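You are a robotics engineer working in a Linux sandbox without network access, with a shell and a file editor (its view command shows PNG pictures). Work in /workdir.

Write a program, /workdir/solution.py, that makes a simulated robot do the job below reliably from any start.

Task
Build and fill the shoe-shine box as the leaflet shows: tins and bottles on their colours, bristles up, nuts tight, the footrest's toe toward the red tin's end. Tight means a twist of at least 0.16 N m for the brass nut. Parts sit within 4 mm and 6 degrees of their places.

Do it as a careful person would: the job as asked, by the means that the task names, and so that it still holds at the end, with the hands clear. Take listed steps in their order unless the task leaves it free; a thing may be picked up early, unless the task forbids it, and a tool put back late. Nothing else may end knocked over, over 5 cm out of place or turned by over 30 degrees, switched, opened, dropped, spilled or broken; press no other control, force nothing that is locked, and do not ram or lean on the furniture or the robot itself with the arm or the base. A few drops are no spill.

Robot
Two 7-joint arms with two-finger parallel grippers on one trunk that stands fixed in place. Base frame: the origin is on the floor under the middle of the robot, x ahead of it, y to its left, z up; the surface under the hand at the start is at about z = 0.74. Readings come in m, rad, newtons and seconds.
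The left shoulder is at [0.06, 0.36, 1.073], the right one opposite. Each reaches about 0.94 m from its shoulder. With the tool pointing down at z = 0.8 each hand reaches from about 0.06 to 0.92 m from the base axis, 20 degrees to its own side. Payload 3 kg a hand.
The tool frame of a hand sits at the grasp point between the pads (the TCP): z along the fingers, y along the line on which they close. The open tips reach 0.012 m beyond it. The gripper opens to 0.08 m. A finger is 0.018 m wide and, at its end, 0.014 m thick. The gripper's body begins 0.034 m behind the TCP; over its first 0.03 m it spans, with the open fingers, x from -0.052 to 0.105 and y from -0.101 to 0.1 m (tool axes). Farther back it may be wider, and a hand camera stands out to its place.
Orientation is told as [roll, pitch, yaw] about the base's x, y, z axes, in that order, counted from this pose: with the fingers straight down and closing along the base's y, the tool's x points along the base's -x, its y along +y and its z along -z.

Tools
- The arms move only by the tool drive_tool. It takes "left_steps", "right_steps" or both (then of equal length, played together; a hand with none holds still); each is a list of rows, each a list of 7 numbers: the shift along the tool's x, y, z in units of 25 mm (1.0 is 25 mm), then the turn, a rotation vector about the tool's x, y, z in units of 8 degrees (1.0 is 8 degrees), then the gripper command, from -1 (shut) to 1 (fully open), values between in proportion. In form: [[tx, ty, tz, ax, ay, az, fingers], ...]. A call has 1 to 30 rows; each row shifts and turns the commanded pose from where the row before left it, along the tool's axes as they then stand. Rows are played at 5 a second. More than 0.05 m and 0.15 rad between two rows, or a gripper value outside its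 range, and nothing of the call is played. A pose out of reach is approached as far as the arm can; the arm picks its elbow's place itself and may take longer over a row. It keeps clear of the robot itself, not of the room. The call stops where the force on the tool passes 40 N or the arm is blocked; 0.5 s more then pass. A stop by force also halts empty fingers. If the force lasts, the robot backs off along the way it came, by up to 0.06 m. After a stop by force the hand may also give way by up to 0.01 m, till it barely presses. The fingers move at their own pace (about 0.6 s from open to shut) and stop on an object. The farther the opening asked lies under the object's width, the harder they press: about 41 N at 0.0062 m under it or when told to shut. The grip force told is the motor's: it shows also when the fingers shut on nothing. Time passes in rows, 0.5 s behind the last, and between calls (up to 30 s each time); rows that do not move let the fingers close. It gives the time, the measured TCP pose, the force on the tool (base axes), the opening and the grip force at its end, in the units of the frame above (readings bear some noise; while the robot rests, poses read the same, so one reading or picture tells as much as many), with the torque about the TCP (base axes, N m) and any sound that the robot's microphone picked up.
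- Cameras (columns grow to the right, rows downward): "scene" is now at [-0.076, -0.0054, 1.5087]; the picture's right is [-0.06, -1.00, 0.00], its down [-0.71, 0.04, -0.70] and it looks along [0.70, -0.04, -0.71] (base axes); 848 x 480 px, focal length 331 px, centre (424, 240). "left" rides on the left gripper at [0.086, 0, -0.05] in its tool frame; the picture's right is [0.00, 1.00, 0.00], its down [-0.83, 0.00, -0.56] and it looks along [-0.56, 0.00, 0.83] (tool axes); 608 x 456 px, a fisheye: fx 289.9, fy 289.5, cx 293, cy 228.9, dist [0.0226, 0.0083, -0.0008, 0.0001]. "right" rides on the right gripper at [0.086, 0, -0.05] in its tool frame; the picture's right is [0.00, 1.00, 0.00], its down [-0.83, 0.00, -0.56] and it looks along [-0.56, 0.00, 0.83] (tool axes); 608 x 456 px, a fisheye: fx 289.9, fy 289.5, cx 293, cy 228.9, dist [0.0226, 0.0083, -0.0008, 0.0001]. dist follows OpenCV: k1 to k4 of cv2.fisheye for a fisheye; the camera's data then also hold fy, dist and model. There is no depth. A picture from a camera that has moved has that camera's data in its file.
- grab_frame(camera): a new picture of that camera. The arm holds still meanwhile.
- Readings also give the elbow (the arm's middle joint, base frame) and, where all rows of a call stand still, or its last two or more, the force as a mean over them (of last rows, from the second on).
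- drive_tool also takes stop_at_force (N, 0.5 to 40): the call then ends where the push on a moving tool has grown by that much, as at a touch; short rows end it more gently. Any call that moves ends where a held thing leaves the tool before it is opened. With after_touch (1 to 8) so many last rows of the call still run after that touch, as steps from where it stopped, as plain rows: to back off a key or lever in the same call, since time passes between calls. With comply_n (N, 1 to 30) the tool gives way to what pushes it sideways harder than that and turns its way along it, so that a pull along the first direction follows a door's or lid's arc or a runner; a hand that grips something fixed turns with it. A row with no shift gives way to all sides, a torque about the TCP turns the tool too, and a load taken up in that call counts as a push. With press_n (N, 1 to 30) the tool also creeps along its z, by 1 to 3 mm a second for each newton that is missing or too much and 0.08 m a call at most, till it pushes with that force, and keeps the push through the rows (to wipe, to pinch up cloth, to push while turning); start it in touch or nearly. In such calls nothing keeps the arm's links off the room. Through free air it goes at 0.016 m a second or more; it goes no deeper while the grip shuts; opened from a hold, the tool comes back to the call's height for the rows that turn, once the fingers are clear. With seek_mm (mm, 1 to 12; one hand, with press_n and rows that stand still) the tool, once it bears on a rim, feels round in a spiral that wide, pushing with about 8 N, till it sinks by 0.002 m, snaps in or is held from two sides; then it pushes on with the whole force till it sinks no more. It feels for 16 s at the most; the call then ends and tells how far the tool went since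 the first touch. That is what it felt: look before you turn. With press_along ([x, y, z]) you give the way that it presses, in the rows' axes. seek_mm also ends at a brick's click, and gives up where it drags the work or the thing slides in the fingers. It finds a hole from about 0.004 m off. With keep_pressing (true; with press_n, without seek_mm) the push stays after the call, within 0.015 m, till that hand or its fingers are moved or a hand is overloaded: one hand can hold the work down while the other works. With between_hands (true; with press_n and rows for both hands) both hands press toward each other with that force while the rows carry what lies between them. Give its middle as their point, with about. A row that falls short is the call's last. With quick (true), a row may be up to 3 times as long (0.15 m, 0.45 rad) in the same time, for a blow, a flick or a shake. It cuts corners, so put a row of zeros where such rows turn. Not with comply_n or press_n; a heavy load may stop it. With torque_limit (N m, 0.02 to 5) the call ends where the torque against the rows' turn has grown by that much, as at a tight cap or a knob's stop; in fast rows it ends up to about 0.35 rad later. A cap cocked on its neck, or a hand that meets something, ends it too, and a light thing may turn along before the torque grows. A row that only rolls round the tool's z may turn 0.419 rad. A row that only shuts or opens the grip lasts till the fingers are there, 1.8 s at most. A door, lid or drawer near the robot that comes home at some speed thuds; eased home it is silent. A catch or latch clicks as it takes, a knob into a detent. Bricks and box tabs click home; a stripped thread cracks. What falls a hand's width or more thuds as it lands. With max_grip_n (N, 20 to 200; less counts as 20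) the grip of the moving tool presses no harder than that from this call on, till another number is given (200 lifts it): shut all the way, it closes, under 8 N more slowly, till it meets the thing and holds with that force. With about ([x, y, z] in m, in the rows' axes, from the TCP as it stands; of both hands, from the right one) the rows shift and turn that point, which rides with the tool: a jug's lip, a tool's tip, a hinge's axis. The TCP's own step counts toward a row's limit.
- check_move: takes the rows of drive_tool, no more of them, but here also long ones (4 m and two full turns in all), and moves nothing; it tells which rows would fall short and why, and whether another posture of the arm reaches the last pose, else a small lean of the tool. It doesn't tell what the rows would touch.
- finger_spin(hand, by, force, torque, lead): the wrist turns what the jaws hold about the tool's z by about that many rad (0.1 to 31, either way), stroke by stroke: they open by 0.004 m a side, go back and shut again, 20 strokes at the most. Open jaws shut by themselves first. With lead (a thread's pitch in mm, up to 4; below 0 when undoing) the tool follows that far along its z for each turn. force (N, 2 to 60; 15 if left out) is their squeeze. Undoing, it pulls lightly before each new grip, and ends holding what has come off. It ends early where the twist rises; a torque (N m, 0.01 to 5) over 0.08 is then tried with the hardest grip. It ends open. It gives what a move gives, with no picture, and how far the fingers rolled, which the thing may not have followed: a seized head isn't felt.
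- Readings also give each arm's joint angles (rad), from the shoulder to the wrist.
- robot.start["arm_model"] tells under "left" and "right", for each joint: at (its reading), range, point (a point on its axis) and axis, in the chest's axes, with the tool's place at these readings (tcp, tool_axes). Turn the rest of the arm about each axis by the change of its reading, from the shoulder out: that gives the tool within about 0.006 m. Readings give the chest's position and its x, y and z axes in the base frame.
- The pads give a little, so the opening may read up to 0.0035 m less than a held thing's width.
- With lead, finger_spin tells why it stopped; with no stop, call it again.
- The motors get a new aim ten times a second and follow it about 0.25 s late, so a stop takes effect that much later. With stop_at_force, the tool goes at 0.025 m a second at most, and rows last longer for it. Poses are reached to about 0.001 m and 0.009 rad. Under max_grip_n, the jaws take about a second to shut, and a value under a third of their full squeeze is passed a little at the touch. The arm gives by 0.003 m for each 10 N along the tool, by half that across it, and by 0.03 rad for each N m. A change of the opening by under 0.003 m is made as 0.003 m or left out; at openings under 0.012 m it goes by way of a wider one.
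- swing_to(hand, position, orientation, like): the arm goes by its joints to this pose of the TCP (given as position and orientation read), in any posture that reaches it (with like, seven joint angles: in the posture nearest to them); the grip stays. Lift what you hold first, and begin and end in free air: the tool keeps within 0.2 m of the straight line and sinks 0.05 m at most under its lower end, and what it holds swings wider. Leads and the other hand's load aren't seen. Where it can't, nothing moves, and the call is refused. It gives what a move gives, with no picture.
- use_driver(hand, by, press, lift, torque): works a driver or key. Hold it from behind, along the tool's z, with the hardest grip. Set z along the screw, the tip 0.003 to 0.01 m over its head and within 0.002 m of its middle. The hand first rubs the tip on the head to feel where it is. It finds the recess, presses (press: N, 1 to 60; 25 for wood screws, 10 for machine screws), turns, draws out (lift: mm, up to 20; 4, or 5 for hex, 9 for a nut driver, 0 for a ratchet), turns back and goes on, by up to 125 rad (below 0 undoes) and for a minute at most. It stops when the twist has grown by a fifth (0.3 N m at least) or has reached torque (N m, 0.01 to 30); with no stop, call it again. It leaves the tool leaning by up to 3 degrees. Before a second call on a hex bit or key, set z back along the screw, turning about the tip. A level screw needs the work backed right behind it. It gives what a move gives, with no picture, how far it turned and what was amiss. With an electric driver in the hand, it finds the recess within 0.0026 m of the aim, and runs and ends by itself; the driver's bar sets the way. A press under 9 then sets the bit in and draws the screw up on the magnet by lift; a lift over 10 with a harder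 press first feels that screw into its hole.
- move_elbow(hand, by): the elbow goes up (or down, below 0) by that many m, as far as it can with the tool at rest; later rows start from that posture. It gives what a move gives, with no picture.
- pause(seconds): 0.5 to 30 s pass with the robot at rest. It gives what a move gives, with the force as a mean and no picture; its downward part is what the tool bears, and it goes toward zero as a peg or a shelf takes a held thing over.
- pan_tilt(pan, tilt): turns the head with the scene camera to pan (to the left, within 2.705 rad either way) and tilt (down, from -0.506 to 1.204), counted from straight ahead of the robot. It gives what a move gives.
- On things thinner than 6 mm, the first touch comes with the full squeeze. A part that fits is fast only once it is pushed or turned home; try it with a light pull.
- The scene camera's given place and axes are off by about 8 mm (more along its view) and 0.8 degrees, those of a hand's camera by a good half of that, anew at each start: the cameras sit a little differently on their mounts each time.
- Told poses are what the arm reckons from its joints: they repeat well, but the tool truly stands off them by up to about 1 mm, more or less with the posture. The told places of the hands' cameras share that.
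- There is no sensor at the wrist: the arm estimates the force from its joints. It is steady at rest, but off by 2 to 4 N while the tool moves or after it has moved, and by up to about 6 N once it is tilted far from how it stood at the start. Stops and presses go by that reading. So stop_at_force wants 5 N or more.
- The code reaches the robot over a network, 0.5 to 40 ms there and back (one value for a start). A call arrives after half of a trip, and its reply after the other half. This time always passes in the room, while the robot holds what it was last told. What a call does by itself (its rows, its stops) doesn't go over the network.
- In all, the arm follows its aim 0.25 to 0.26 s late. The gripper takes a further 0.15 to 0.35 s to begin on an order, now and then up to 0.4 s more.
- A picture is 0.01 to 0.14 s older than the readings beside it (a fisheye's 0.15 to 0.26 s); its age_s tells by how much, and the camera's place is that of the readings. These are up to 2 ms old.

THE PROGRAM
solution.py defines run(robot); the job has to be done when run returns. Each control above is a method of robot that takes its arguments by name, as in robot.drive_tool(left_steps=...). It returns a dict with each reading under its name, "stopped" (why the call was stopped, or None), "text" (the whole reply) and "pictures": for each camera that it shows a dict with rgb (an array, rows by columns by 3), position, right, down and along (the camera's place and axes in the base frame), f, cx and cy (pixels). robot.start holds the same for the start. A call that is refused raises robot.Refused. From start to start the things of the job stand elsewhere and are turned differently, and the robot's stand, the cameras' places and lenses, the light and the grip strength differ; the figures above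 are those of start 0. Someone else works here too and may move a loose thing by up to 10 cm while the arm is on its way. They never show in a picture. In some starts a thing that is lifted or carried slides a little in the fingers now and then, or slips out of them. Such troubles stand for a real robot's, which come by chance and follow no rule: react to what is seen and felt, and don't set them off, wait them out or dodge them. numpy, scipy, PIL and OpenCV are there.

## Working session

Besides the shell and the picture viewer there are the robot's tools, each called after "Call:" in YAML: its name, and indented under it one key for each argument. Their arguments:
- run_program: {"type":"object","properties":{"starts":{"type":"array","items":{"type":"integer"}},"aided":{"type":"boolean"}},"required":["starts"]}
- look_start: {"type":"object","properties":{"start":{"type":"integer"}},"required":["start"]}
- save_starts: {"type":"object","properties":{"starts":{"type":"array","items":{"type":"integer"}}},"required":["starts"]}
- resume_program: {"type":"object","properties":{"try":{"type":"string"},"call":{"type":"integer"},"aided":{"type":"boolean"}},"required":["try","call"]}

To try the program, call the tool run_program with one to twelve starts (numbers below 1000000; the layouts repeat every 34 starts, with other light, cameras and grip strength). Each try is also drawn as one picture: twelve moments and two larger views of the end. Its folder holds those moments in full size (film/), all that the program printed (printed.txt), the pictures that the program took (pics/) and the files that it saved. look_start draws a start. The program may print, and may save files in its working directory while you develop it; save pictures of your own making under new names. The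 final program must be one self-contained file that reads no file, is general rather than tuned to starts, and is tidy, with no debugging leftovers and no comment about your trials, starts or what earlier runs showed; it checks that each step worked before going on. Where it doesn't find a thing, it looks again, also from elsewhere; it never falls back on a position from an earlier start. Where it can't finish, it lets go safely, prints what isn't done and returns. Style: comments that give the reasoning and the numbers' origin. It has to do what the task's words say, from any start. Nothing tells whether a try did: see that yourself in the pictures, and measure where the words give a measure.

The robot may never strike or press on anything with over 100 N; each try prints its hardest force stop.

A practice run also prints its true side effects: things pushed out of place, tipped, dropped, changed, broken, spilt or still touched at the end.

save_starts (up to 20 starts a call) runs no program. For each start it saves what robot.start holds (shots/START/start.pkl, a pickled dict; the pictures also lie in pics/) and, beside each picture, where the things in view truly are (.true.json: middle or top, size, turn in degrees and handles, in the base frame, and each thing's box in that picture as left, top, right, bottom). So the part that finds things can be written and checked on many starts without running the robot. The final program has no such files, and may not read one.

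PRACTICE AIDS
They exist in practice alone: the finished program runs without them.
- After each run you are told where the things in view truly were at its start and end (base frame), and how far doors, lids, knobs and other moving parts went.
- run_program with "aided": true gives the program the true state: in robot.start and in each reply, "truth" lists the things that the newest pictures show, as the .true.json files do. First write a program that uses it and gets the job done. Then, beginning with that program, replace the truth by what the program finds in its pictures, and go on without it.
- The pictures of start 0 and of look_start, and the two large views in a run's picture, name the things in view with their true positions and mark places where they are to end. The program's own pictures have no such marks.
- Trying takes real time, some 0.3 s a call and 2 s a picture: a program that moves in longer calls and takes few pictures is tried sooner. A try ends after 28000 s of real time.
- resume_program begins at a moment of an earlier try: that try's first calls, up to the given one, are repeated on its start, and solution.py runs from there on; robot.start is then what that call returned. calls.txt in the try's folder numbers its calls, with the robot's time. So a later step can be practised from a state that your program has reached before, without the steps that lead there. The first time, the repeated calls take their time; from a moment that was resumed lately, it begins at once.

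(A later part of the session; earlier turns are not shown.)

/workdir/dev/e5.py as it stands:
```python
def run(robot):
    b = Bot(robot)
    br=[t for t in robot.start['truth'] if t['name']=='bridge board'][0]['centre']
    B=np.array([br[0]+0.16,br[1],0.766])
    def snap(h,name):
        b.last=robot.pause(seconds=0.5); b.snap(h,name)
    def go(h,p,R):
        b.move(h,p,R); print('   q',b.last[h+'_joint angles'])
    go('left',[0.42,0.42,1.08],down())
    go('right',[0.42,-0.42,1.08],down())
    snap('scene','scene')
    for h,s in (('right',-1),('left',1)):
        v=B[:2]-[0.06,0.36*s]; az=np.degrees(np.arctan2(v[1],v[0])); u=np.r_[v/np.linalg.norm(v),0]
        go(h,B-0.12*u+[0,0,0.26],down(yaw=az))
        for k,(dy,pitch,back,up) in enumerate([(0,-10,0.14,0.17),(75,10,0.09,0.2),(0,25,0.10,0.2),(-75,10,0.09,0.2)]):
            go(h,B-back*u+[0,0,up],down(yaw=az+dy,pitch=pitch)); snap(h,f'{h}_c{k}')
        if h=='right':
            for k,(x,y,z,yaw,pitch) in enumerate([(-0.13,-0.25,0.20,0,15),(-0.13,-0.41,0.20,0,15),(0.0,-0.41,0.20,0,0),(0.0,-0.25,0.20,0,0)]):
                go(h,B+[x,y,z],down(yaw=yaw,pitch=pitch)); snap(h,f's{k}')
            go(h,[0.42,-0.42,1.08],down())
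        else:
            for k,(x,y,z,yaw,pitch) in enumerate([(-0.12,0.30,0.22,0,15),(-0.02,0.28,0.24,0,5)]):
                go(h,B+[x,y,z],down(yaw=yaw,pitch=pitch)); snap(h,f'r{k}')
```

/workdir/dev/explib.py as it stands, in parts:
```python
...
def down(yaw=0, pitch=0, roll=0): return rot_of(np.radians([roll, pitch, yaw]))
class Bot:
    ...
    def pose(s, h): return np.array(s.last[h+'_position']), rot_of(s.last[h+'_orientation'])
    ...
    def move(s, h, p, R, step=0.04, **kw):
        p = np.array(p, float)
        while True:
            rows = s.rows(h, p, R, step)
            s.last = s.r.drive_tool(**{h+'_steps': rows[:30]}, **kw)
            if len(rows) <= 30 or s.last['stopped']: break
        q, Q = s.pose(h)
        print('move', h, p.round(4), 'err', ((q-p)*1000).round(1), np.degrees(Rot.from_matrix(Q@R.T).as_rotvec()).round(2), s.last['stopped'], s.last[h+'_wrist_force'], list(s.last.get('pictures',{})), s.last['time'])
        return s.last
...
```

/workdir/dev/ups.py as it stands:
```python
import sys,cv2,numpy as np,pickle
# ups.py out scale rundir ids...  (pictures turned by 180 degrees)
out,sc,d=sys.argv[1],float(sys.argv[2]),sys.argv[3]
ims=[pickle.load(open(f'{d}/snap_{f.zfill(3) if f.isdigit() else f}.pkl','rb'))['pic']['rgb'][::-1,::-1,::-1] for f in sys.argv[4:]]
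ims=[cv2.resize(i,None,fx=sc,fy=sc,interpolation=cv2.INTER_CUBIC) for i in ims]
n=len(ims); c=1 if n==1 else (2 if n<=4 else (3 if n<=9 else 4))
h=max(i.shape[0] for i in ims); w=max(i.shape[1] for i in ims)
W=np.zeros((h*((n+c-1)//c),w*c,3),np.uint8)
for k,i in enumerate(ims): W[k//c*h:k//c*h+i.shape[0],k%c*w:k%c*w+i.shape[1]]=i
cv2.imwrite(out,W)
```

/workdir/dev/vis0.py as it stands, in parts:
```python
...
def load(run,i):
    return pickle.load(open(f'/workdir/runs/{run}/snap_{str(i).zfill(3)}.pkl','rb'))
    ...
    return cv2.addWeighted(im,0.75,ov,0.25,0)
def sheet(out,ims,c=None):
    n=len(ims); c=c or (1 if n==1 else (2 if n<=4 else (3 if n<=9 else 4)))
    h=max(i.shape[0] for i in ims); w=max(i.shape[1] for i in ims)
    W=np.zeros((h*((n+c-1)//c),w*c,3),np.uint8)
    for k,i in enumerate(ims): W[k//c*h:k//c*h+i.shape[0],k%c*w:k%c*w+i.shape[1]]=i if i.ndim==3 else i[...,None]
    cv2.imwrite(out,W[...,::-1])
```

Call:
run_program:
  starts: [6,12]
  aided: true

```text
start 6: the program ran to its end; ended at 62 s after 49 calls; force stops 0; side effects: none; picture: runs/007_start6/film.png
truly, at the start (base frame, m): side board middle [0.59, 0.16, 0.773], turned -90.0 degrees; end board middle [0.71, 0.115, 0.821], turned -90.0 degrees; side board middle [0.64, 0.16, 0.773], turned -90.0 degrees; end board middle [0.795, 0.215, 0.821], turned -90.0 degrees; pale divider middle [0.54, 0.16, 0.768], turned -90.0 degrees; small black polish tin middle [0.63, -0.336, 0.763], turned -37.0 degrees; small brown polish tin middle [0.615, -0.443, 0.763], turned -90.0 degrees; small red polish tin middle [0.589, -0.552, 0.763], turned -62.0 degrees; white lotion bottle middle [0.832, -0.311, 0.791], turned 85.0 degrees; blue lotion bottle middle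 [0.719, -0.563, 0.791], turned 83.0 degrees; round dauber middle [0.836, -0.571, 0.781], turned 12.0 degrees; buffing brush middle [0.8, -0.442, 0.768], turned -111.0 degrees; bridge board middle [0.545, -0.14, 0.769], turned -90.0 degrees; cast footrest middle [0.736, -0.453, 0.769], turned -92.0 degrees; brass nut middle [0.561, -0.366, 0.76], turned 7.0 degrees; brass nut middle [0.547, -0.425, 0.76], turned -3.0 degrees
truly, at the end (base frame, m): side board middle [0.59, 0.16, 0.773], turned -90.0 degrees; end board middle [0.71, 0.115, 0.821], turned -90.0 degrees; side board middle [0.64, 0.16, 0.773], turned -90.0 degrees; end board middle [0.795, 0.215, 0.821], turned -90.0 degrees; pale divider middle [0.54, 0.16, 0.768], turned -90.0 degrees; small black polish tin middle [0.63, -0.336, 0.763], turned -37.0 degrees; small brown polish tin middle [0.615, -0.443, 0.763], turned -90.0 degrees; small red polish tin middle [0.589, -0.552, 0.763], turned -62.0 degrees; white lotion bottle middle [0.832, -0.311, 0.791], turned 85.0 degrees; blue lotion bottle middle [0.719, -0.563, 0.791], turned 83.0 degrees; round dauber middle [0.836, -0.571, 0.781], turned 12.0 degrees; buffing brush middle [0.8, -0.442, 0.768], turned -111.0 degrees; bridge board middle [0.545, -0.14, 0.769], turned -90.0 degrees; cast footrest middle [0.736, -0.453, 0.769], turned -92.0 degrees; brass nut middle [0.561, -0.366, 0.76], turned 7.0 degrees; brass nut middle [0.547, -0.425, 0.76], turned -3.0 degrees
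ne [0.9, 0.0, 1.6] [] 9.8
   q [0.157, 0.117, 0.171, 2.365, -0.033, 0.489, 0.024]
move right [ 0.6198 -0.1691  0.966 ] err [-0.   0.1  0. ] [0.03 0.   0.07] None [-0.7, -0.1, -0.1] [] 13.5
   q [0.126, 0.283, 0.26, 1.977, -0.291, 0.963, -1.087]
move right [ 0.6104 -0.1723  0.966 ] err [-0.2 -0.1 -0.4] [-0.31  0.12 -0.09] None [-0.9, -0.2, 0.4] [] 17.3
   q [0.232, 0.476, 0.117, 1.634, -0.049, 1.473, 0.038]
move right [ 0.6198 -0.1691  0.966 ] err [ 0.2 -0.1  0.2] [ 0.23 -0.19 -0.21] None [-1.1, -1.3, 0.7] [] 20.9
   q [0.298, 0.271, -0.012, 1.986, 0.215, 0.942, 1.14]
move right [ 0.575 -0.39   0.966] err [-0.6  0.6  0.4] [ 0.11 -0.1  -0.26] None [0.8, -0.9, 1.5] [] 24.1
   q [0.037, 0.171, -0.093, 2.093, 0.003, 1.138, -0.056]
move right [ 0.575 -0.55   0.966] err [ 0.6 -0.7  0. ] [0.22 0.41 0.05] None [1.3, -0.6, 1.6] [] 26.8
   q [-0.133, 0.269, -0.209, 1.963, -0.033, 1.169, -0.325]
move right [ 0.705 -0.55   0.966] err [-0.6 -0.1  1.5] [ 0.   -0.17  0.  ] None [-0.4, -0.5, 1.5] [] 30.0
   q [-0.152, 0.478, -0.157, 1.681, 0.087, 0.988, -0.34]
move right [ 0.705 -0.39   0.966] err [-0.1  0.4  0. ] [ 0.   -0.17  0.11] None [-1.2, -1.2, 0.5] [] 32.8
   q [0.038, 0.398, -0.093, 1.806, 0.044, 0.937, -0.075]
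move right [ 0.42 -0.42  1.08] err [0.2 0.7 0.6] [0. 0. 0.] None [-0.3, -0.4, 0.9] [] 36.8
   q [-0.026, -0.583, -0.126, 2.606, -0.077, 1.117, -0.098]
move left [ 0.6102 -0.0665  1.026 ] err [ 0.1 -0.1  0.8] [ 0.07  0.09 -0.03] None [-1.3, 0.2, -1.1] [] 40.9
   q [0.66, 0.499, -0.002, 1.48, 0.002, 1.164, -0.002]
move left [ 0.5944 -0.0542  0.936 ] err [-0.2  0.4  0.5] [-0.02 -0.02  0.08] None [0.1, -0.7, -1.0] [] 42.0
   q [0.654, 0.454, 0.005, 1.85, -0.003, 0.663, 0.003]
move left [ 0.6339 -0.0849  0.966 ] err [ 1.2 -0.3 -0.5] [-0.14 -0.29  0.02] None [0.3, -2.4, 0.4] [] 46.4
   q [0.712, 0.702, -0.131, 1.309, 0.269, 1.197, 1.154]
move left [ 0.626  -0.0787  0.966 ] err [ 0.3 -1.1 -0.2] [ 0.02 -3.88 18.48] None [-1.6, 0.3, 1.4] [] 49.7
   q [0.632, 1.103, 0.01, 0.557, 0.075, 1.85, 0.314]
move left [ 0.6339 -0.0849  0.966 ] err [-0.7  0.2 -0.9] [ 0.18 -0.08 -0.32] None [-1.0, 0.2, 0.0] [] 53.7
   q [0.581, 0.7, 0.168, 1.312, -0.297, 1.206, -1.143]
move left [0.585 0.16  0.986] err [ 0.4  0.4 -0.3] [-0.5   0.01  0.42] None [0.1, 0.3, -0.2] [] 58.4
   q [0.433, 0.267, -0.106, 1.904, 0.129, 1.218, 0.274]
move left [0.685 0.14  1.006] err [ 0.  -0.7 -0.3] [ 0.11  0.21 -0.12] None [-1.2, 0.7, -0.1] [] 60.6
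   q [0.424, 0.459, -0.112, 1.585, 0.082, 1.189, 0.286]

start 12: the program ran to its end; ended at 54 s after 49 calls; force stops 0; side effects: none; picture: runs/007_start12/film.png
truly, at the start (base frame, m): side board middle [0.64, 0.16, 0.773], turned -90.0 degrees; end board middle [0.76, 0.115, 0.821], turned -90.0 degrees; side board middle [0.69, 0.16, 0.773], turned -90.0 degrees; end board middle [0.845, 0.215, 0.821], turned -90.0 degrees; pale divider middle [0.59, 0.16, 0.768], turned -90.0 degrees; small black polish tin middle [0.564, -0.462, 0.763], turned -43.0 degrees; small brown polish tin middle [0.592, -0.378, 0.763], turned 156.0 degrees; small red polish tin middle [0.665, -0.531, 0.763], turned -90.0 degrees; white lotion bottle middle [0.928, -0.309, 0.776], turned -107.0 degrees; blue lotion bottle middle [0.631, -0.456, 0.791], turned -16.0 degrees; round dauber middle [0.884, -0.361, 0.781], turned -177.0 degrees; buffing brush middle [0.837, -0.446, 0.768], turned 1.0 degrees; bridge board middle [0.595, -0.14, 0.769], turned -90.0 degrees; cast footrest middle [0.828, -0.574, 0.775], turned -10.0 degrees; brass nut middle [0.821, -0.361, 0.76], turned 10.0 degrees; brass nut middle [0.59, -0.54, 0.763], turned -90.0 degrees
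truly, at the end (base frame, m): side board middle [0.64, 0.16, 0.773], turned -90.0 degrees; end board middle [0.76, 0.115, 0.821], turned -90.0 degrees; side board middle [0.69, 0.16, 0.773], turned -90.0 degrees; end board middle [0.845, 0.215, 0.821], turned -90.0 degrees; pale divider middle [0.59, 0.16, 0.768], turned -90.0 degrees; small black polish tin middle [0.564, -0.462, 0.763], turned -43.0 degrees; small brown polish tin middle [0.592, -0.378, 0.763], turned 156.0 degrees; small red polish tin middle [0.665, -0.531, 0.763], turned -90.0 degrees; white lotion bottle middle [0.928, -0.309, 0.776], turned -107.0 degrees; blue lotion bottle middle [0.631, -0.456, 0.791], turned -16.0 degrees; round dauber middle [0.884, -0.361, 0.781], turned -177.0 degrees; buffing brush middle [0.837, -0.446, 0.768], turned 1.0 degrees; bridge board middle [0.595, -0.14, 0.769], turned -90.0 degrees; cast footrest middle [0.828, -0.574, 0.775], turned -10.0 degrees; brass nut middle [0.821, -0.361, 0.76], turned 10.0 degrees; brass nut middle [0.59, -0.54, 0.763], turned -90.0 degrees
, 1.5, 3.6] [] 8.9
   q [0.131, 0.234, 0.175, 2.203, -0.08, 0.531, 0.056]
move right [ 0.6692 -0.1672  0.966 ] err [-0.2 -0.   0. ] [ 0.07  0.34 -0.03] None [-3.3, -1.3, 2.3] [] 12.5
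   q [0.082, 0.426, 0.298, 1.77, -0.33, 1.045, -1.079]
move right [ 0.6597 -0.1702  0.966 ] err [0.4 0.4 0. ] [-0.29 -0.11  0.06] None [-0.3, 0.0, 2.1] [] 16.1
   q [0.216, 0.641, 0.126, 1.368, -0.068, 1.574, 0.042]
move right [ 0.6692 -0.1672  0.966 ] err [-0.6 -0.4  0.4] [ 0.22 -0.19 -0.43] None [-1.6, -1.9, 2.9] [] 19.7
   q [0.29, 0.403, -0.026, 1.785, 0.213, 1.011, 1.155]
move right [ 0.625 -0.39   0.966] err [-0.1 -0.1  0. ] [-0.06  0.3   0.24] None [0.6, 0.1, 3.3] [] 22.9
   q [0.0, 0.314, -0.052, 1.885, 0.0, 1.21, -0.056]
move right [ 0.625 -0.55   0.966] err [-0.2 -0.2  0.3] [ 0.28 -0.27 -0.02] None [-1.9, -0.5, 3.0] [] 25.3
   q [-0.171, 0.394, -0.148, 1.773, -0.019, 1.225, -0.309]
move right [ 0.755 -0.55   0.966] err [ 0.5 -0.2  0.5] [-0.11  0.17  0.11] None [-1.6, -0.4, 2.7] [] 27.7
   q [-0.187, 0.642, -0.105, 1.408, 0.066, 1.098, -0.304]
move right [ 0.755 -0.39   0.966] err [ 0.8 -0.4  0.9] [-0.   -0.11 -0.11] None [-2.5, -0.5, 2.7] [] 30.3
   q [0.003, 0.552, -0.059, 1.555, 0.035, 1.033, -0.061]
move right [ 0.42 -0.42  1.08] err [ 0.9  0.6 -0.7] [ 0.06 -0.11 -0.11] None [-1.4, 0.0, 4.6] [] 34.5
   q [-0.056, -0.579, -0.099, 2.608, -0.058, 1.112, -0.112]
move left [ 0.6576 -0.0699  1.026 ] err [ 0.2  0.1 -0.9] [ 0.25 -0.04  0.04] None [-0.2, 1.3, -1.8] [] 37.8
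   q [0.504, 0.663, 0.176, 1.227, -0.117, 1.262, 0.056]
move left [ 0.6414 -0.0582  0.936 ] err [-0.3  0.   0.3] [-0.43  0.27  0.  ] None [0.6, 1.3, 0.6] [] 38.9
   q [0.469, 0.576, 0.176, 1.663, -0.127, 0.74, 0.075]
move left [ 0.6819 -0.0874  0.966 ] err [-0.6  0.1  0.1] [ 0.47 -0.39  0.25] None [-0.5, 1.3, -1.5] [] 42.7
   q [0.578, 0.88, 0.014, 0.993, 0.15, 1.321, 1.236]
move left [ 0.6738 -0.0816  0.966 ] err [ 4.1 -2.9 -1. ] [  0.2  -11.65  52.63] None [0.9, 1.6, -1.3] [] 45.2
   q [0.557, 1.148, 0.068, 0.497, 0.105, 1.677, 0.899]
move left [ 0.6819 -0.0874  0.966 ] err [-5.7  3.8 -0.7] [  5.     1.4  124.08] None [-2.0, 1.5, -0.8] [] 47.0
   q [0.56, 1.147, 0.07, 0.497, 0.091, 1.686, 0.833]
move left [0.635 0.16  0.986] err [ 0.   0.7 -0.1] [-0.17 -0.1  -0.13] None [0.6, 0.2, -1.3] [] 50.2
   q [0.182, 0.41, 0.148, 1.696, 0.026, 1.285, 0.311]
move left [0.735 0.14  1.006] err [ 1.1 -0.3 -0.2] [ 0.11  0.39 -0.18] None [0.2, 2.3, -3.2] [] 52.4
   q [0.222, 0.637, 0.122, 1.299, -0.047, 1.299, 0.335]
```

```bash
cd /workdir; ls runs; python3 dev/ups.py /tmp/a.png 0.8 runs/008_start12 right_c0 right_c1 right_c2 right_c3 s0 s1 s2 s3 left_c0 left_c1 r0 r1
```

```text
003_start0
004_start0
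005_start0
006_start0
007_start12
007_start6Traceback (most recent call last):
  File "/workdir/dev/ups.py", line 4, in <module>
    ims=[pickle.load(open(f'{d}/snap_{f.zfill(3) if f.isdigit() else f}.pkl','rb'))['pic']['rgb'][::-1,::-1,::-1] for f in sys.argv[4:]]
                     ~~~~^^^^^^^^^^^^^^^^^^^^^^^^^^^^^^^^^^^^^^^^^^^^^^^^^^^^^^^^^
FileNotFoundError: [Errno 2] No such file or directory: 'runs/008_start12/snap_right_c0.pkl'
```

View /tmp/a.png

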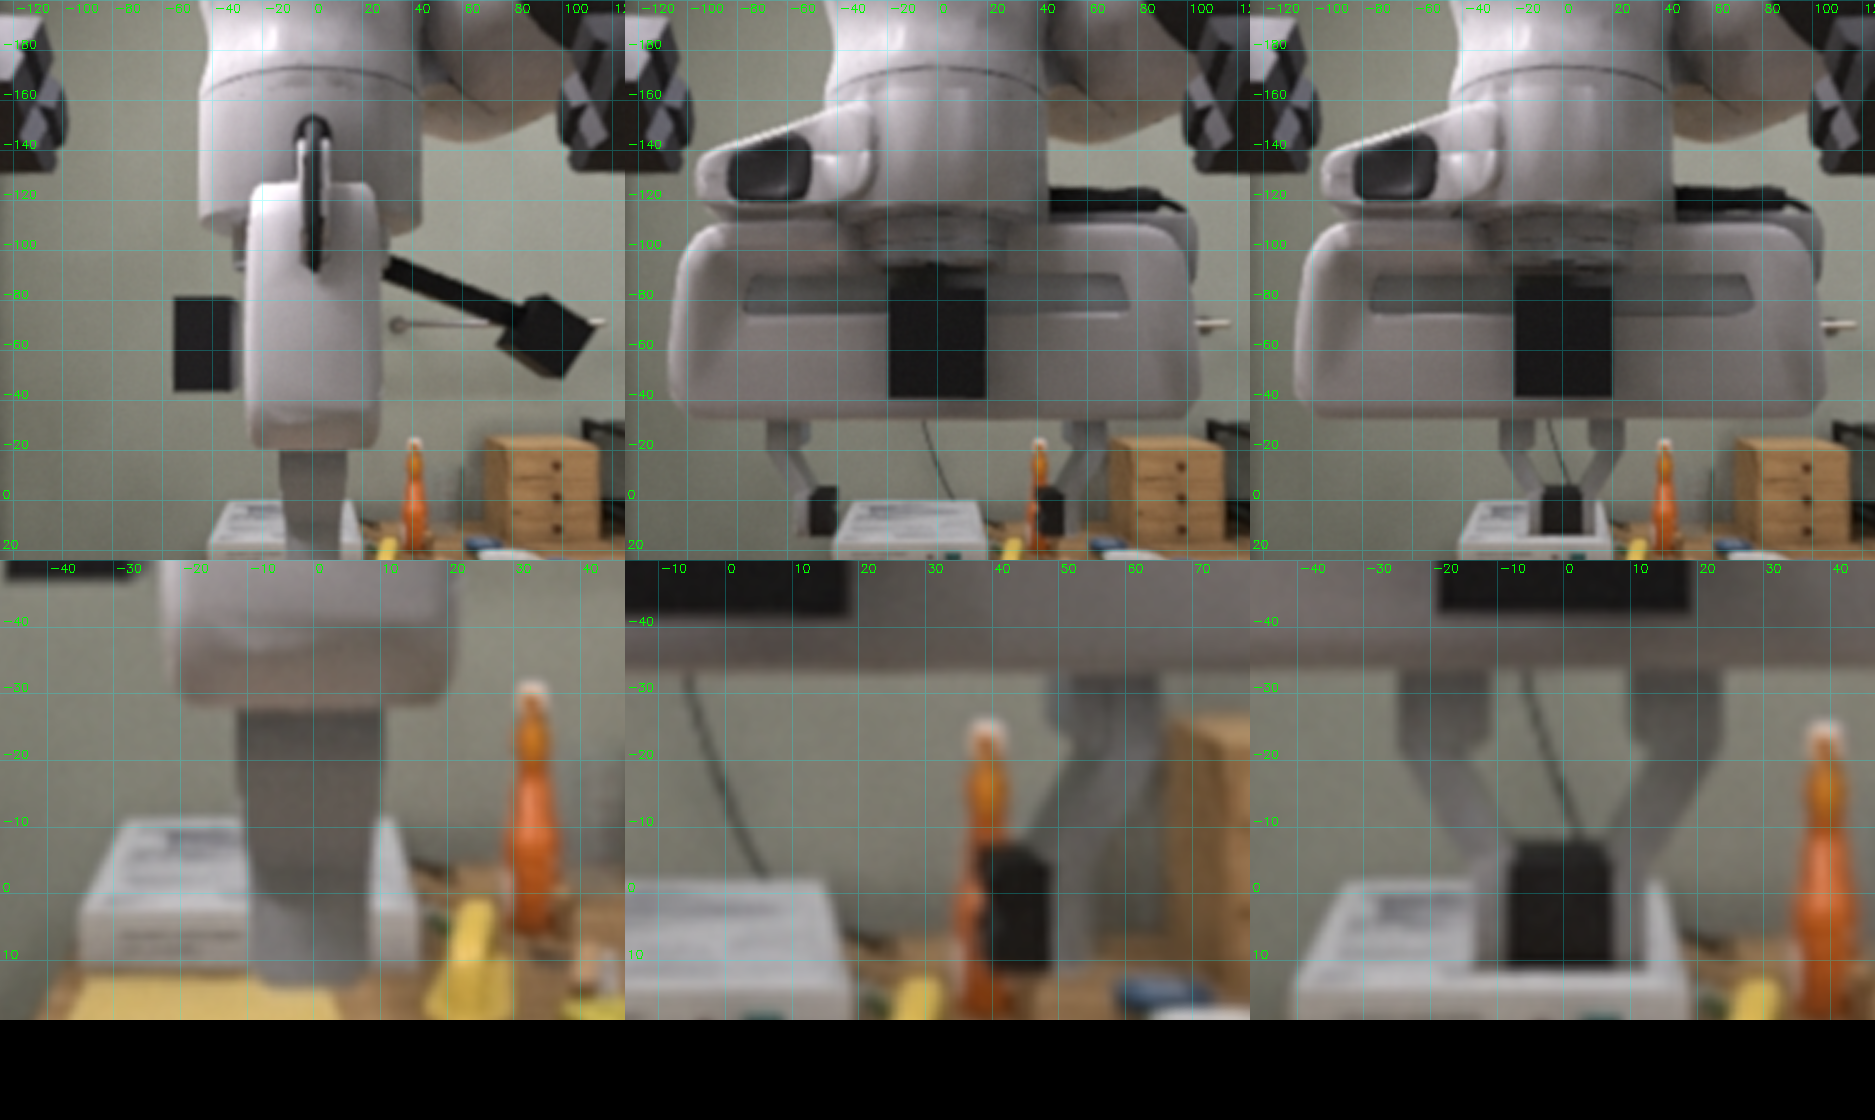

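```bash
cd /workdir; python3 - <<'E'
import sys; sys.path.insert(0,'dev')
from vis0 import *
ims=[load(r,n)['pic']['rgb'][::-1,::-1] for r,n in [('007_start12','right_c0'),('007_start12','right_c1'),('007_start12','s1'),('007_start12','s2'),('007_start12','s3'),('007_start12','r0'),('007_start6','s0'),('007_start6','s1'),('007_start6','s2')]]
sheet('/tmp/a.png',ims)
E
```

```text
Traceback (most recent call last):
  File "<stdin>", line 3, in <module>
  File "/workdir/dev/vis0.py", line 38, in load
    return pickle.load(open(f'/workdir/runs/{run}/snap_{str(i).zfill(3)}.pkl','rb'))
                       ~~~~^^^^^^^^^^^^^^^^^^^^^^^^^^^^^^^^^^^^^^^^^^^^^^^^^^^^^^^^
FileNotFoundError: [Errno 2] No such file or directory: '/workdir/runs/007_start12/snap_0s1.pkl'
```

View /tmp/a.png

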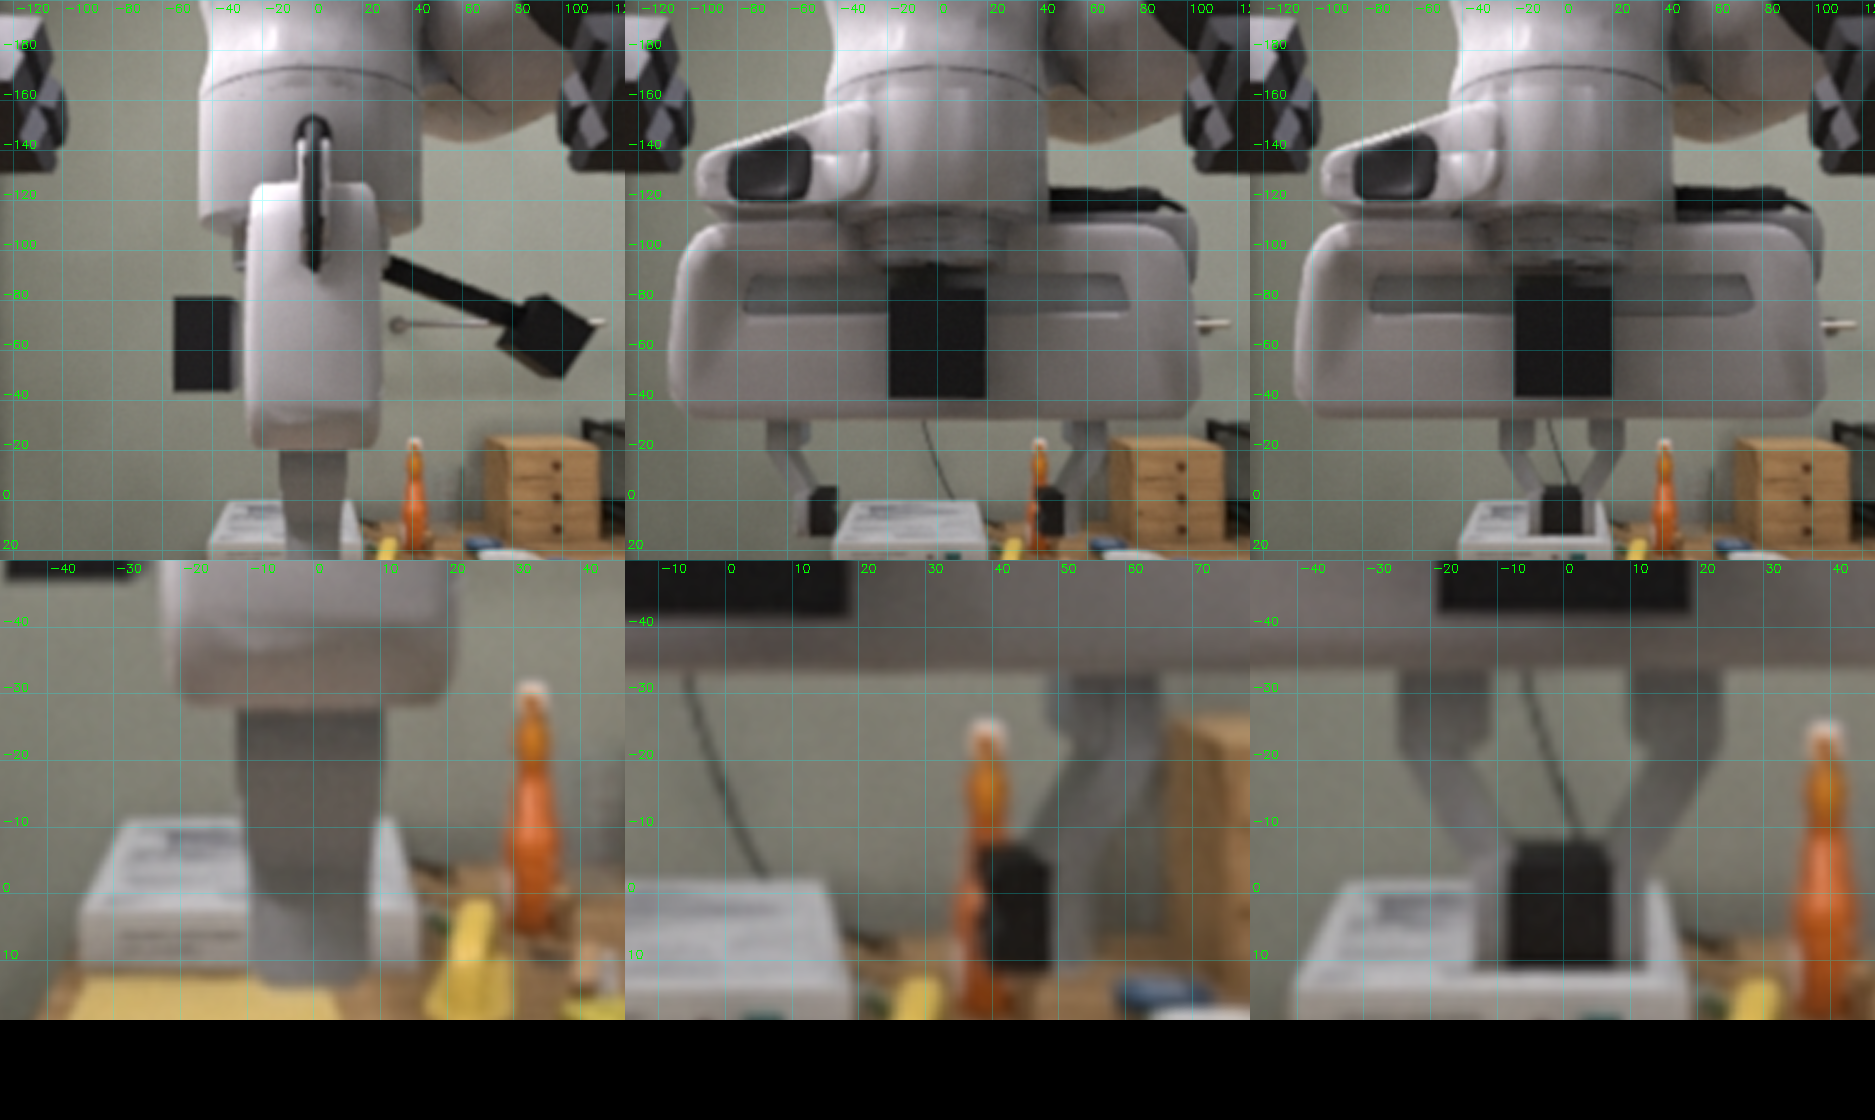

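```bash
cd /workdir; rm /tmp/a.png; sed -i 's/{str(i).zfill(3)}/{str(i).zfill(3) if str(i).isdigit() else i}/; s/def sheet(out,ims,c=None):/def sheet(out,ims,c=None):\n    ims=list(ims)/' dev/vis0.py; python3 - <<'E'
import sys; sys.path.insert(0,'dev')
from vis0 import *
ims=[load(r,n)['pic']['rgb'][::-1,::-1] for r,n in [('007_start12','right_c1'),('007_start12','s1'),('007_start12','s2'),('007_start6','s0'),('007_start6','s1'),('007_start6','s2')]]
sheet('/tmp/a.png',ims,3)
E
ls -la /tmp/a.png
```

```text
-rw-r--r-- 1 agent agent 2326978 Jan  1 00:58 /tmp/a.png
```

View /tmp/a.png

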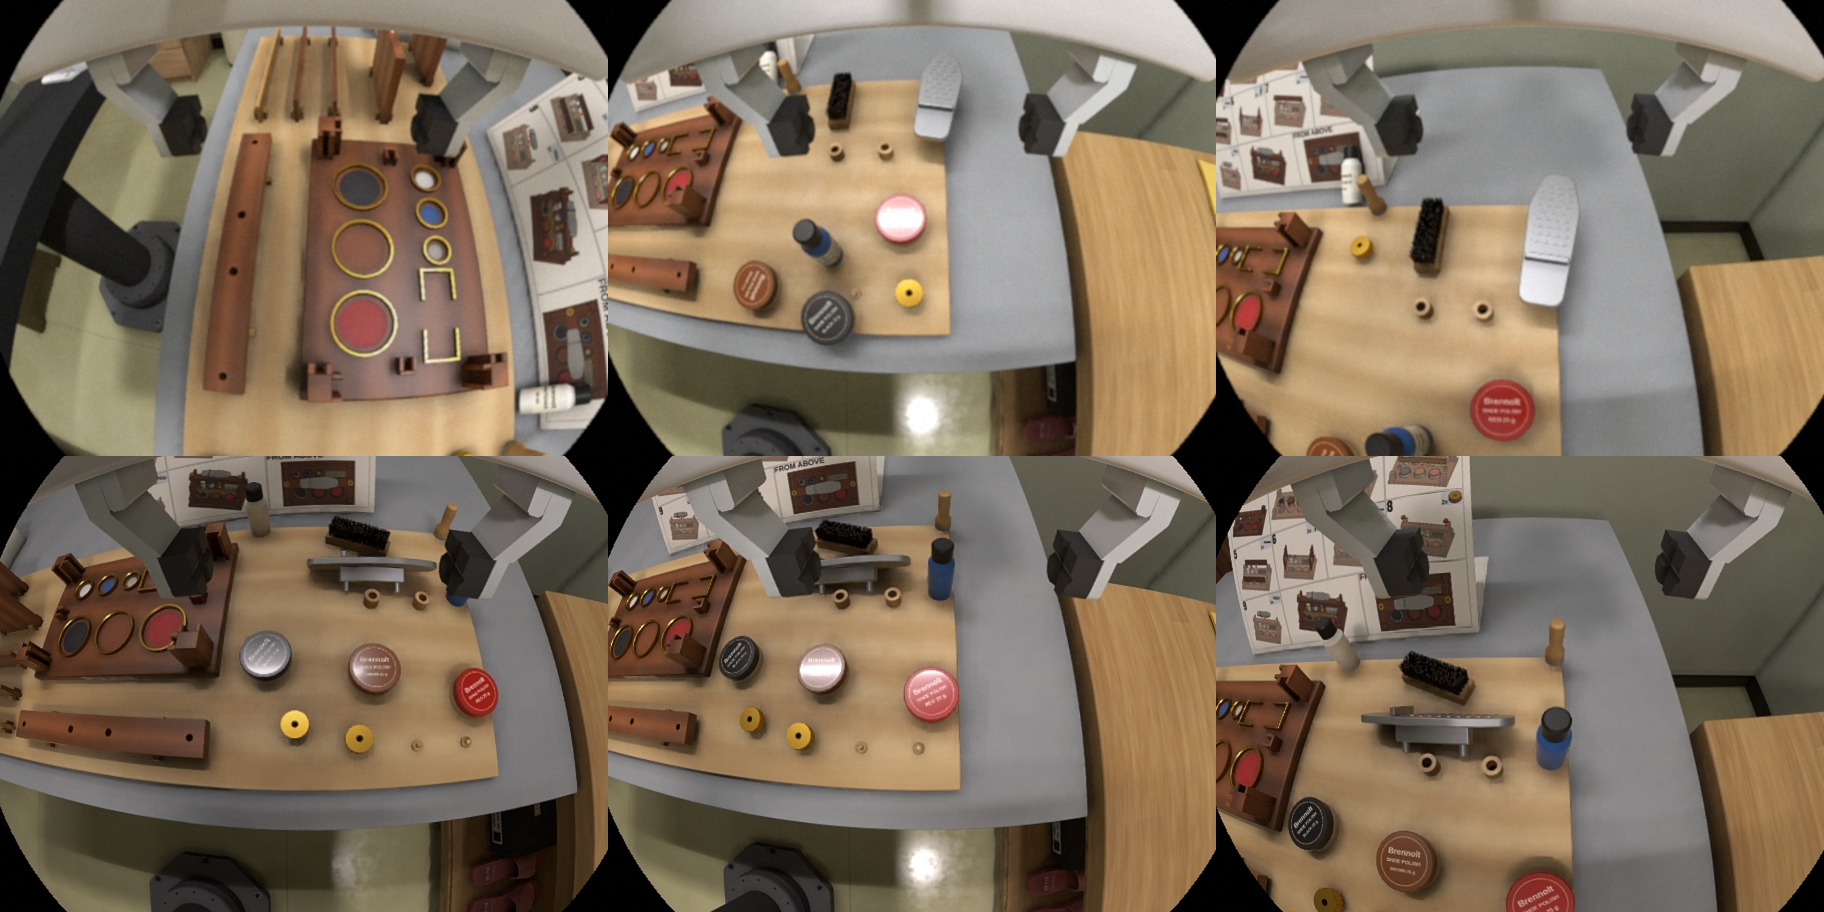

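```bash
cd /workdir
sed -i "s/        print('move', h/        log('move', h/" dev/explib.py
cat >> dev/explib.py <<'E'
def log(*a):
    with open('log.txt','a') as f: print(*a,file=f)
def lookpose(target, dist, yaw, elev):
    R = down(yaw=yaw, pitch=elev-55.84)
    along = R @ np.array([-0.56,0,0.83]); along/=np.linalg.norm(along)
    cam = np.array(target) - along*dist
    return cam - R @ np.array([0.086,0,-0.05]), R
E
cat > dev/e6.py <<'E'
def run(robot):
    b = Bot(robot); h='right'
    def snap(name):
        b.last=robot.pause(seconds=0.5); b.snap(h,name)
    def via(p,R):
        q,Q=b.pose(h); b.move(h,[q[0],q[1],0.97],Q); b.move(h,[p[0],p[1],0.97],R); b.move(h,p,R)
    b.move('left',[0.42,0.42,1.08],down())
    F=[0.736,-0.453,0.769]
    for k,(t,d,yaw,el) in enumerate([(F,.17,0,60),(F,.17,0,85),(F,.2,90,45),(F,.2,-90,45),(F,.18,90,80),(F,.2,0,30),
        ([.836,-.571,.78],.18,0,35),([.832,-.311,.79],.2,0,30),([.8,-.442,.77],.17,-21,60),([.8,-.442,.77],.18,69,50),([.59,-.552,.763],.16,0,35),([.55,-.4,.76],.16,0,40)]):
        p,R=lookpose(t,d,yaw,el); p[2]=max(p[2],0.85); via(p,R); snap(f'g{k}')
    # landing test
    via(np.array([0.7,-0.1,0.9]),down(yaw=90))
    rng=np.random.default_rng(0)
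    aim=np.eye(4)
    def rel(t,w):
        return [*(np.array(t)/25),*(np.array(w)/8),1]
    def show(tag,want):
        q,Q=b.pose(h)
        log(tag,((q-P0)@Q0*1000-want[:3]).round(1),(np.degrees(Rot.from_matrix(Q0.T@Q).as_rotvec())-want[3:]).round(2))
    b.last=robot.pause(seconds=1); P0,Q0=b.pose(h); cur=np.zeros(6)
    for name,a,ang,n in (('hop3',3,1.5,1),('hop6',6,3,1),('hop2',2,1,1),('hop6x3',6,3,3)):
        for i in range(6):
            want=np.r_[rng.uniform(-1,1,3),rng.uniform(-.5,.5,3)]
            off=np.r_[a,a,-a,ang,ang,ang]
            T=lambda v:(lambda M:M)(np.block([[Rot.from_rotvec(np.radians(v[3:])).as_matrix(),v[:3,None]],[np.zeros((1,3)),np.ones((1,1))]]))
            seq=[cur,want+off,want+off,want+off]+[want+off*(1-(j+1)/n) for j in range(n)]
            rows=[]
            for u,v in zip(seq[:-1],seq[1:]):
                D=np.linalg.inv(T(u))@T(v); rows.append([float(x) for x in rel(D[:3,3],np.degrees(Rot.from_matrix(D[:3,:3]).as_rotvec()))])
            b.last=robot.drive_tool(right_steps=rows); cur=want; show(name,want)
            if i<2: b.last=robot.pause(seconds=0.5); show('   then',want)
E
cat dev/explib.py dev/e6.py > solution.py; sed -i "s/print('   q'/log('   q'/; s/(0,25,0.10,0.2),(-75,10,0.09,0.2)/(0,22,0.10,0.2),(-75,10,0.09,0.2)/; s/go(h,B-back\*u+\[0,0,up\]/back=max(back,np.linalg.norm(v)-(0.66 if pitch>15 else 0.74)); go(h,B-back*u+[0,0,up]/" dev/e5.py
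```

```text
(no output)
```

Call:
run_program:
  starts: [6]
  aided: true

```text
start 6: the program ran to its end; ended at 127 s after 97 calls; force stops 0; side effects: none; picture: runs/008_start6/film.png
truly, at the start (base frame, m): side board middle [0.59, 0.16, 0.773], turned -90.0 degrees; end board middle [0.71, 0.115, 0.821], turned -90.0 degrees; side board middle [0.64, 0.16, 0.773], turned -90.0 degrees; end board middle [0.795, 0.215, 0.821], turned -90.0 degrees; pale divider middle [0.54, 0.16, 0.768], turned -90.0 degrees; small black polish tin middle [0.63, -0.336, 0.763], turned -37.0 degrees; small brown polish tin middle [0.615, -0.443, 0.763], turned -90.0 degrees; small red polish tin middle [0.589, -0.552, 0.763], turned -62.0 degrees; white lotion bottle middle [0.832, -0.311, 0.791], turned 85.0 degrees; blue lotion bottle middle [0.719, -0.563, 0.791], turned 83.0 degrees; round dauber middle [0.836, -0.571, 0.781], turned 12.0 degrees; buffing brush middle [0.8, -0.442, 0.768], turned -111.0 degrees; bridge board middle [0.545, -0.14, 0.769], turned -90.0 degrees; cast footrest middle [0.736, -0.453, 0.769], turned -92.0 degrees; brass nut middle [0.561, -0.366, 0.76], turned 7.0 degrees; brass nut middle [0.547, -0.425, 0.76], turned -3.0 degrees
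truly, at the end (base frame, m): side board middle [0.59, 0.16, 0.773], turned -90.0 degrees; end board middle [0.71, 0.115, 0.821], turned -90.0 degrees; side board middle [0.64, 0.16, 0.773], turned -90.0 degrees; end board middle [0.795, 0.215, 0.821], turned -90.0 degrees; pale divider middle [0.54, 0.16, 0.768], turned -90.0 degrees; small black polish tin middle [0.63, -0.336, 0.763], turned -37.0 degrees; small brown polish tin middle [0.615, -0.443, 0.763], turned -90.0 degrees; small red polish tin middle [0.589, -0.552, 0.763], turned -62.0 degrees; white lotion bottle middle [0.832, -0.311, 0.791], turned 85.0 degrees; blue lotion bottle middle [0.719, -0.563, 0.791], turned 83.0 degrees; round dauber middle [0.836, -0.571, 0.781], turned 12.0 degrees; buffing brush middle [0.8, -0.442, 0.768], turned -111.0 degrees; bridge board middle [0.545, -0.14, 0.769], turned -90.0 degrees; cast footrest middle [0.736, -0.453, 0.769], turned -92.0 degrees; brass nut middle [0.561, -0.366, 0.76], turned 7.0 degrees; brass nut middle [0.547, -0.425, 0.76], turned -3.0 degrees
```

```bash
cd /workdir; grep -v ^move runs/008_start6/log.txt; rm -f /tmp/a.png; python3 - <<'E'
import sys; sys.path.insert(0,'dev')
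from vis0 import *
sheet('/tmp/a.png',[cv2.resize(load('008_start6',f'g{k}')['pic']['rgb'][::-1,::-1][100:340,155:475],None,fx=1.5,fy=1.5,interpolation=cv2.INTER_CUBIC) for k in range(12)],4)
E
```

```text
hop3 [ 0.2 -0.5 -0.2] [-0.15 -0.09  0.39]
   then [ 0.1 -0.4 -0.3] [-0.15 -0.09  0.39]
hop3 [ 0.2 -0.3  0. ] [-0.03  0.03  0.32]
   then [ 0.4 -0.3 -0.1] [-0.03  0.03  0.44]
hop3 [-0.  -0.4  0. ] [ 0.15 -0.08  0.19]
hop3 [-0.1 -0.4 -0.5] [0.15 0.12 0.2 ]
hop3 [ 0.3 -0.6  0. ] [-0.08 -0.07  0.19]
hop3 [0.1 0.2 0.3] [0.01 0.26 0.13]
hop6 [ 0.  -0.4 -0.1] [-0.03  0.16  0.12]
   then [ 0.4 -0.4  0.3] [-0.03  0.16  0.24]
hop6 [-0.1  0.1 -0.2] [0.01 0.27 0.39]
   then [ 0.4  0.1 -0.1] [0.13 0.28 0.51]
hop6 [-0.5 -0.1 -0.5] [-0.2   0.14  0.39]
hop6 [-0.2  0.1  0.3] [-0.13 -0.02  0.1 ]
hop6 [ 0.1 -0.3 -0.2] [-0.08 -0.09  0.06]
hop6 [-0.7  0.2  0.1] [-0.12  0.21  0.09]
hop2 [-0.3 -0.1  0.5] [-0.1   0.05  0.14]
   then [-0.2 -0.2  0.5] [-0.1   0.05  0.25]
hop2 [ 0.1  0.1 -0.2] [ 0.18 -0.03  0.23]
   then [ 0.  -0.3 -0.1] [ 0.18 -0.03  0.23]
hop2 [-0.8  0.1  0.3] [-0.2   0.1   0.29]
hop2 [-0.1 -0.5 -0.2] [0.04 0.15 0.06]
hop2 [-0.5 -0.3  0.6] [0.19 0.13 0.27]
hop2 [-0.1 -0.  -0.1] [-0.04  0.06  0.2 ]
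hop6x3 [-0.1 -0.3 -0.1] [-0.04  0.07  0.14]
   then [ 0.1 -0.2  0.1] [0.07 0.07 0.2 ]
hop6x3 [ 0.4 -0.3  0. ] [ 0.03 -0.05  0.15]
   then [-0. -0.  0.] [0.03 0.06 0.15]
hop6x3 [-0.2 -0.4 -0.5] [-0.18  0.36  0.09]
hop6x3 [-0.4 -0.4 -0.4] [-0.02  0.2   0.4 ]
hop6x3 [-0.9  0.2  0.1] [ 0.2  -0.03  0.1 ]
hop6x3 [-0.   0.1  0.4] [-0.09 -0.06  0.13]
```

View /tmp/a.png

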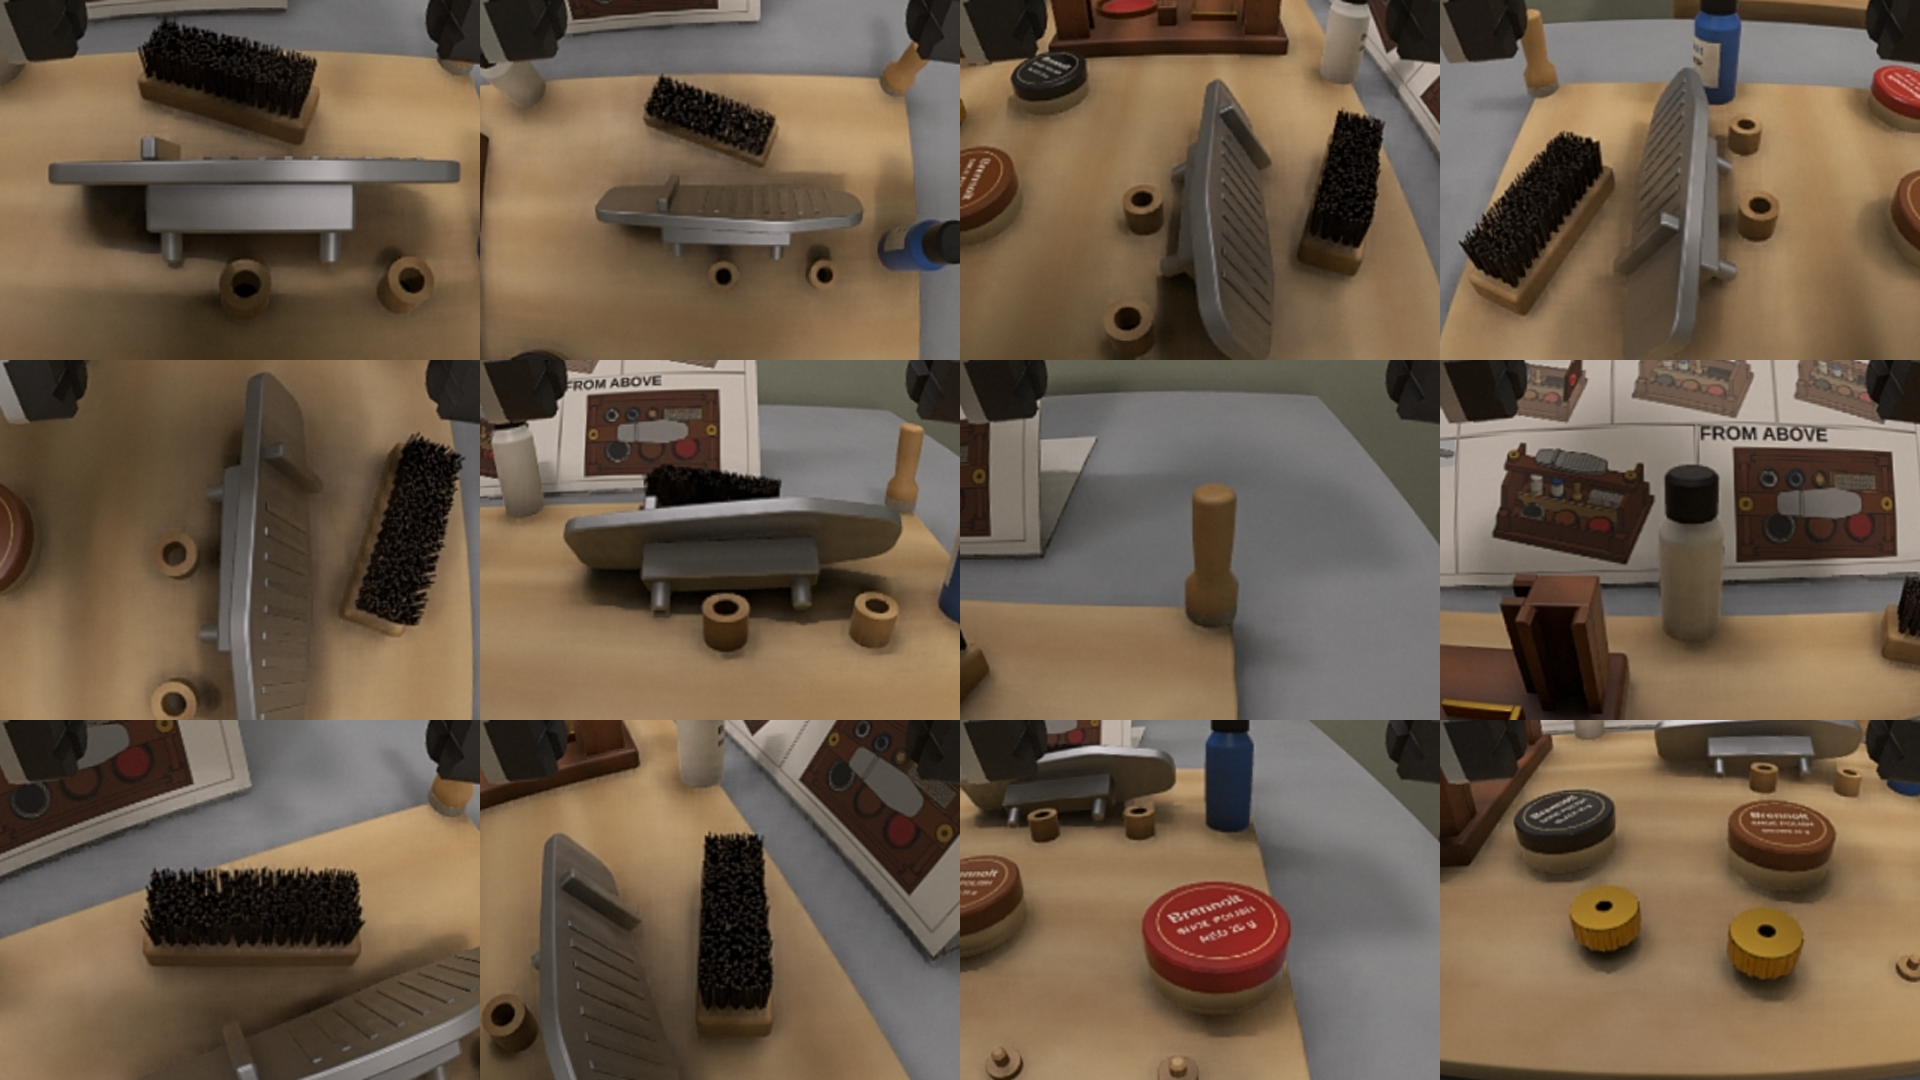

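```bash
cd /workdir
cat dev/explib.py dev/e5.py > solution.py
```

```text
(no output)
```

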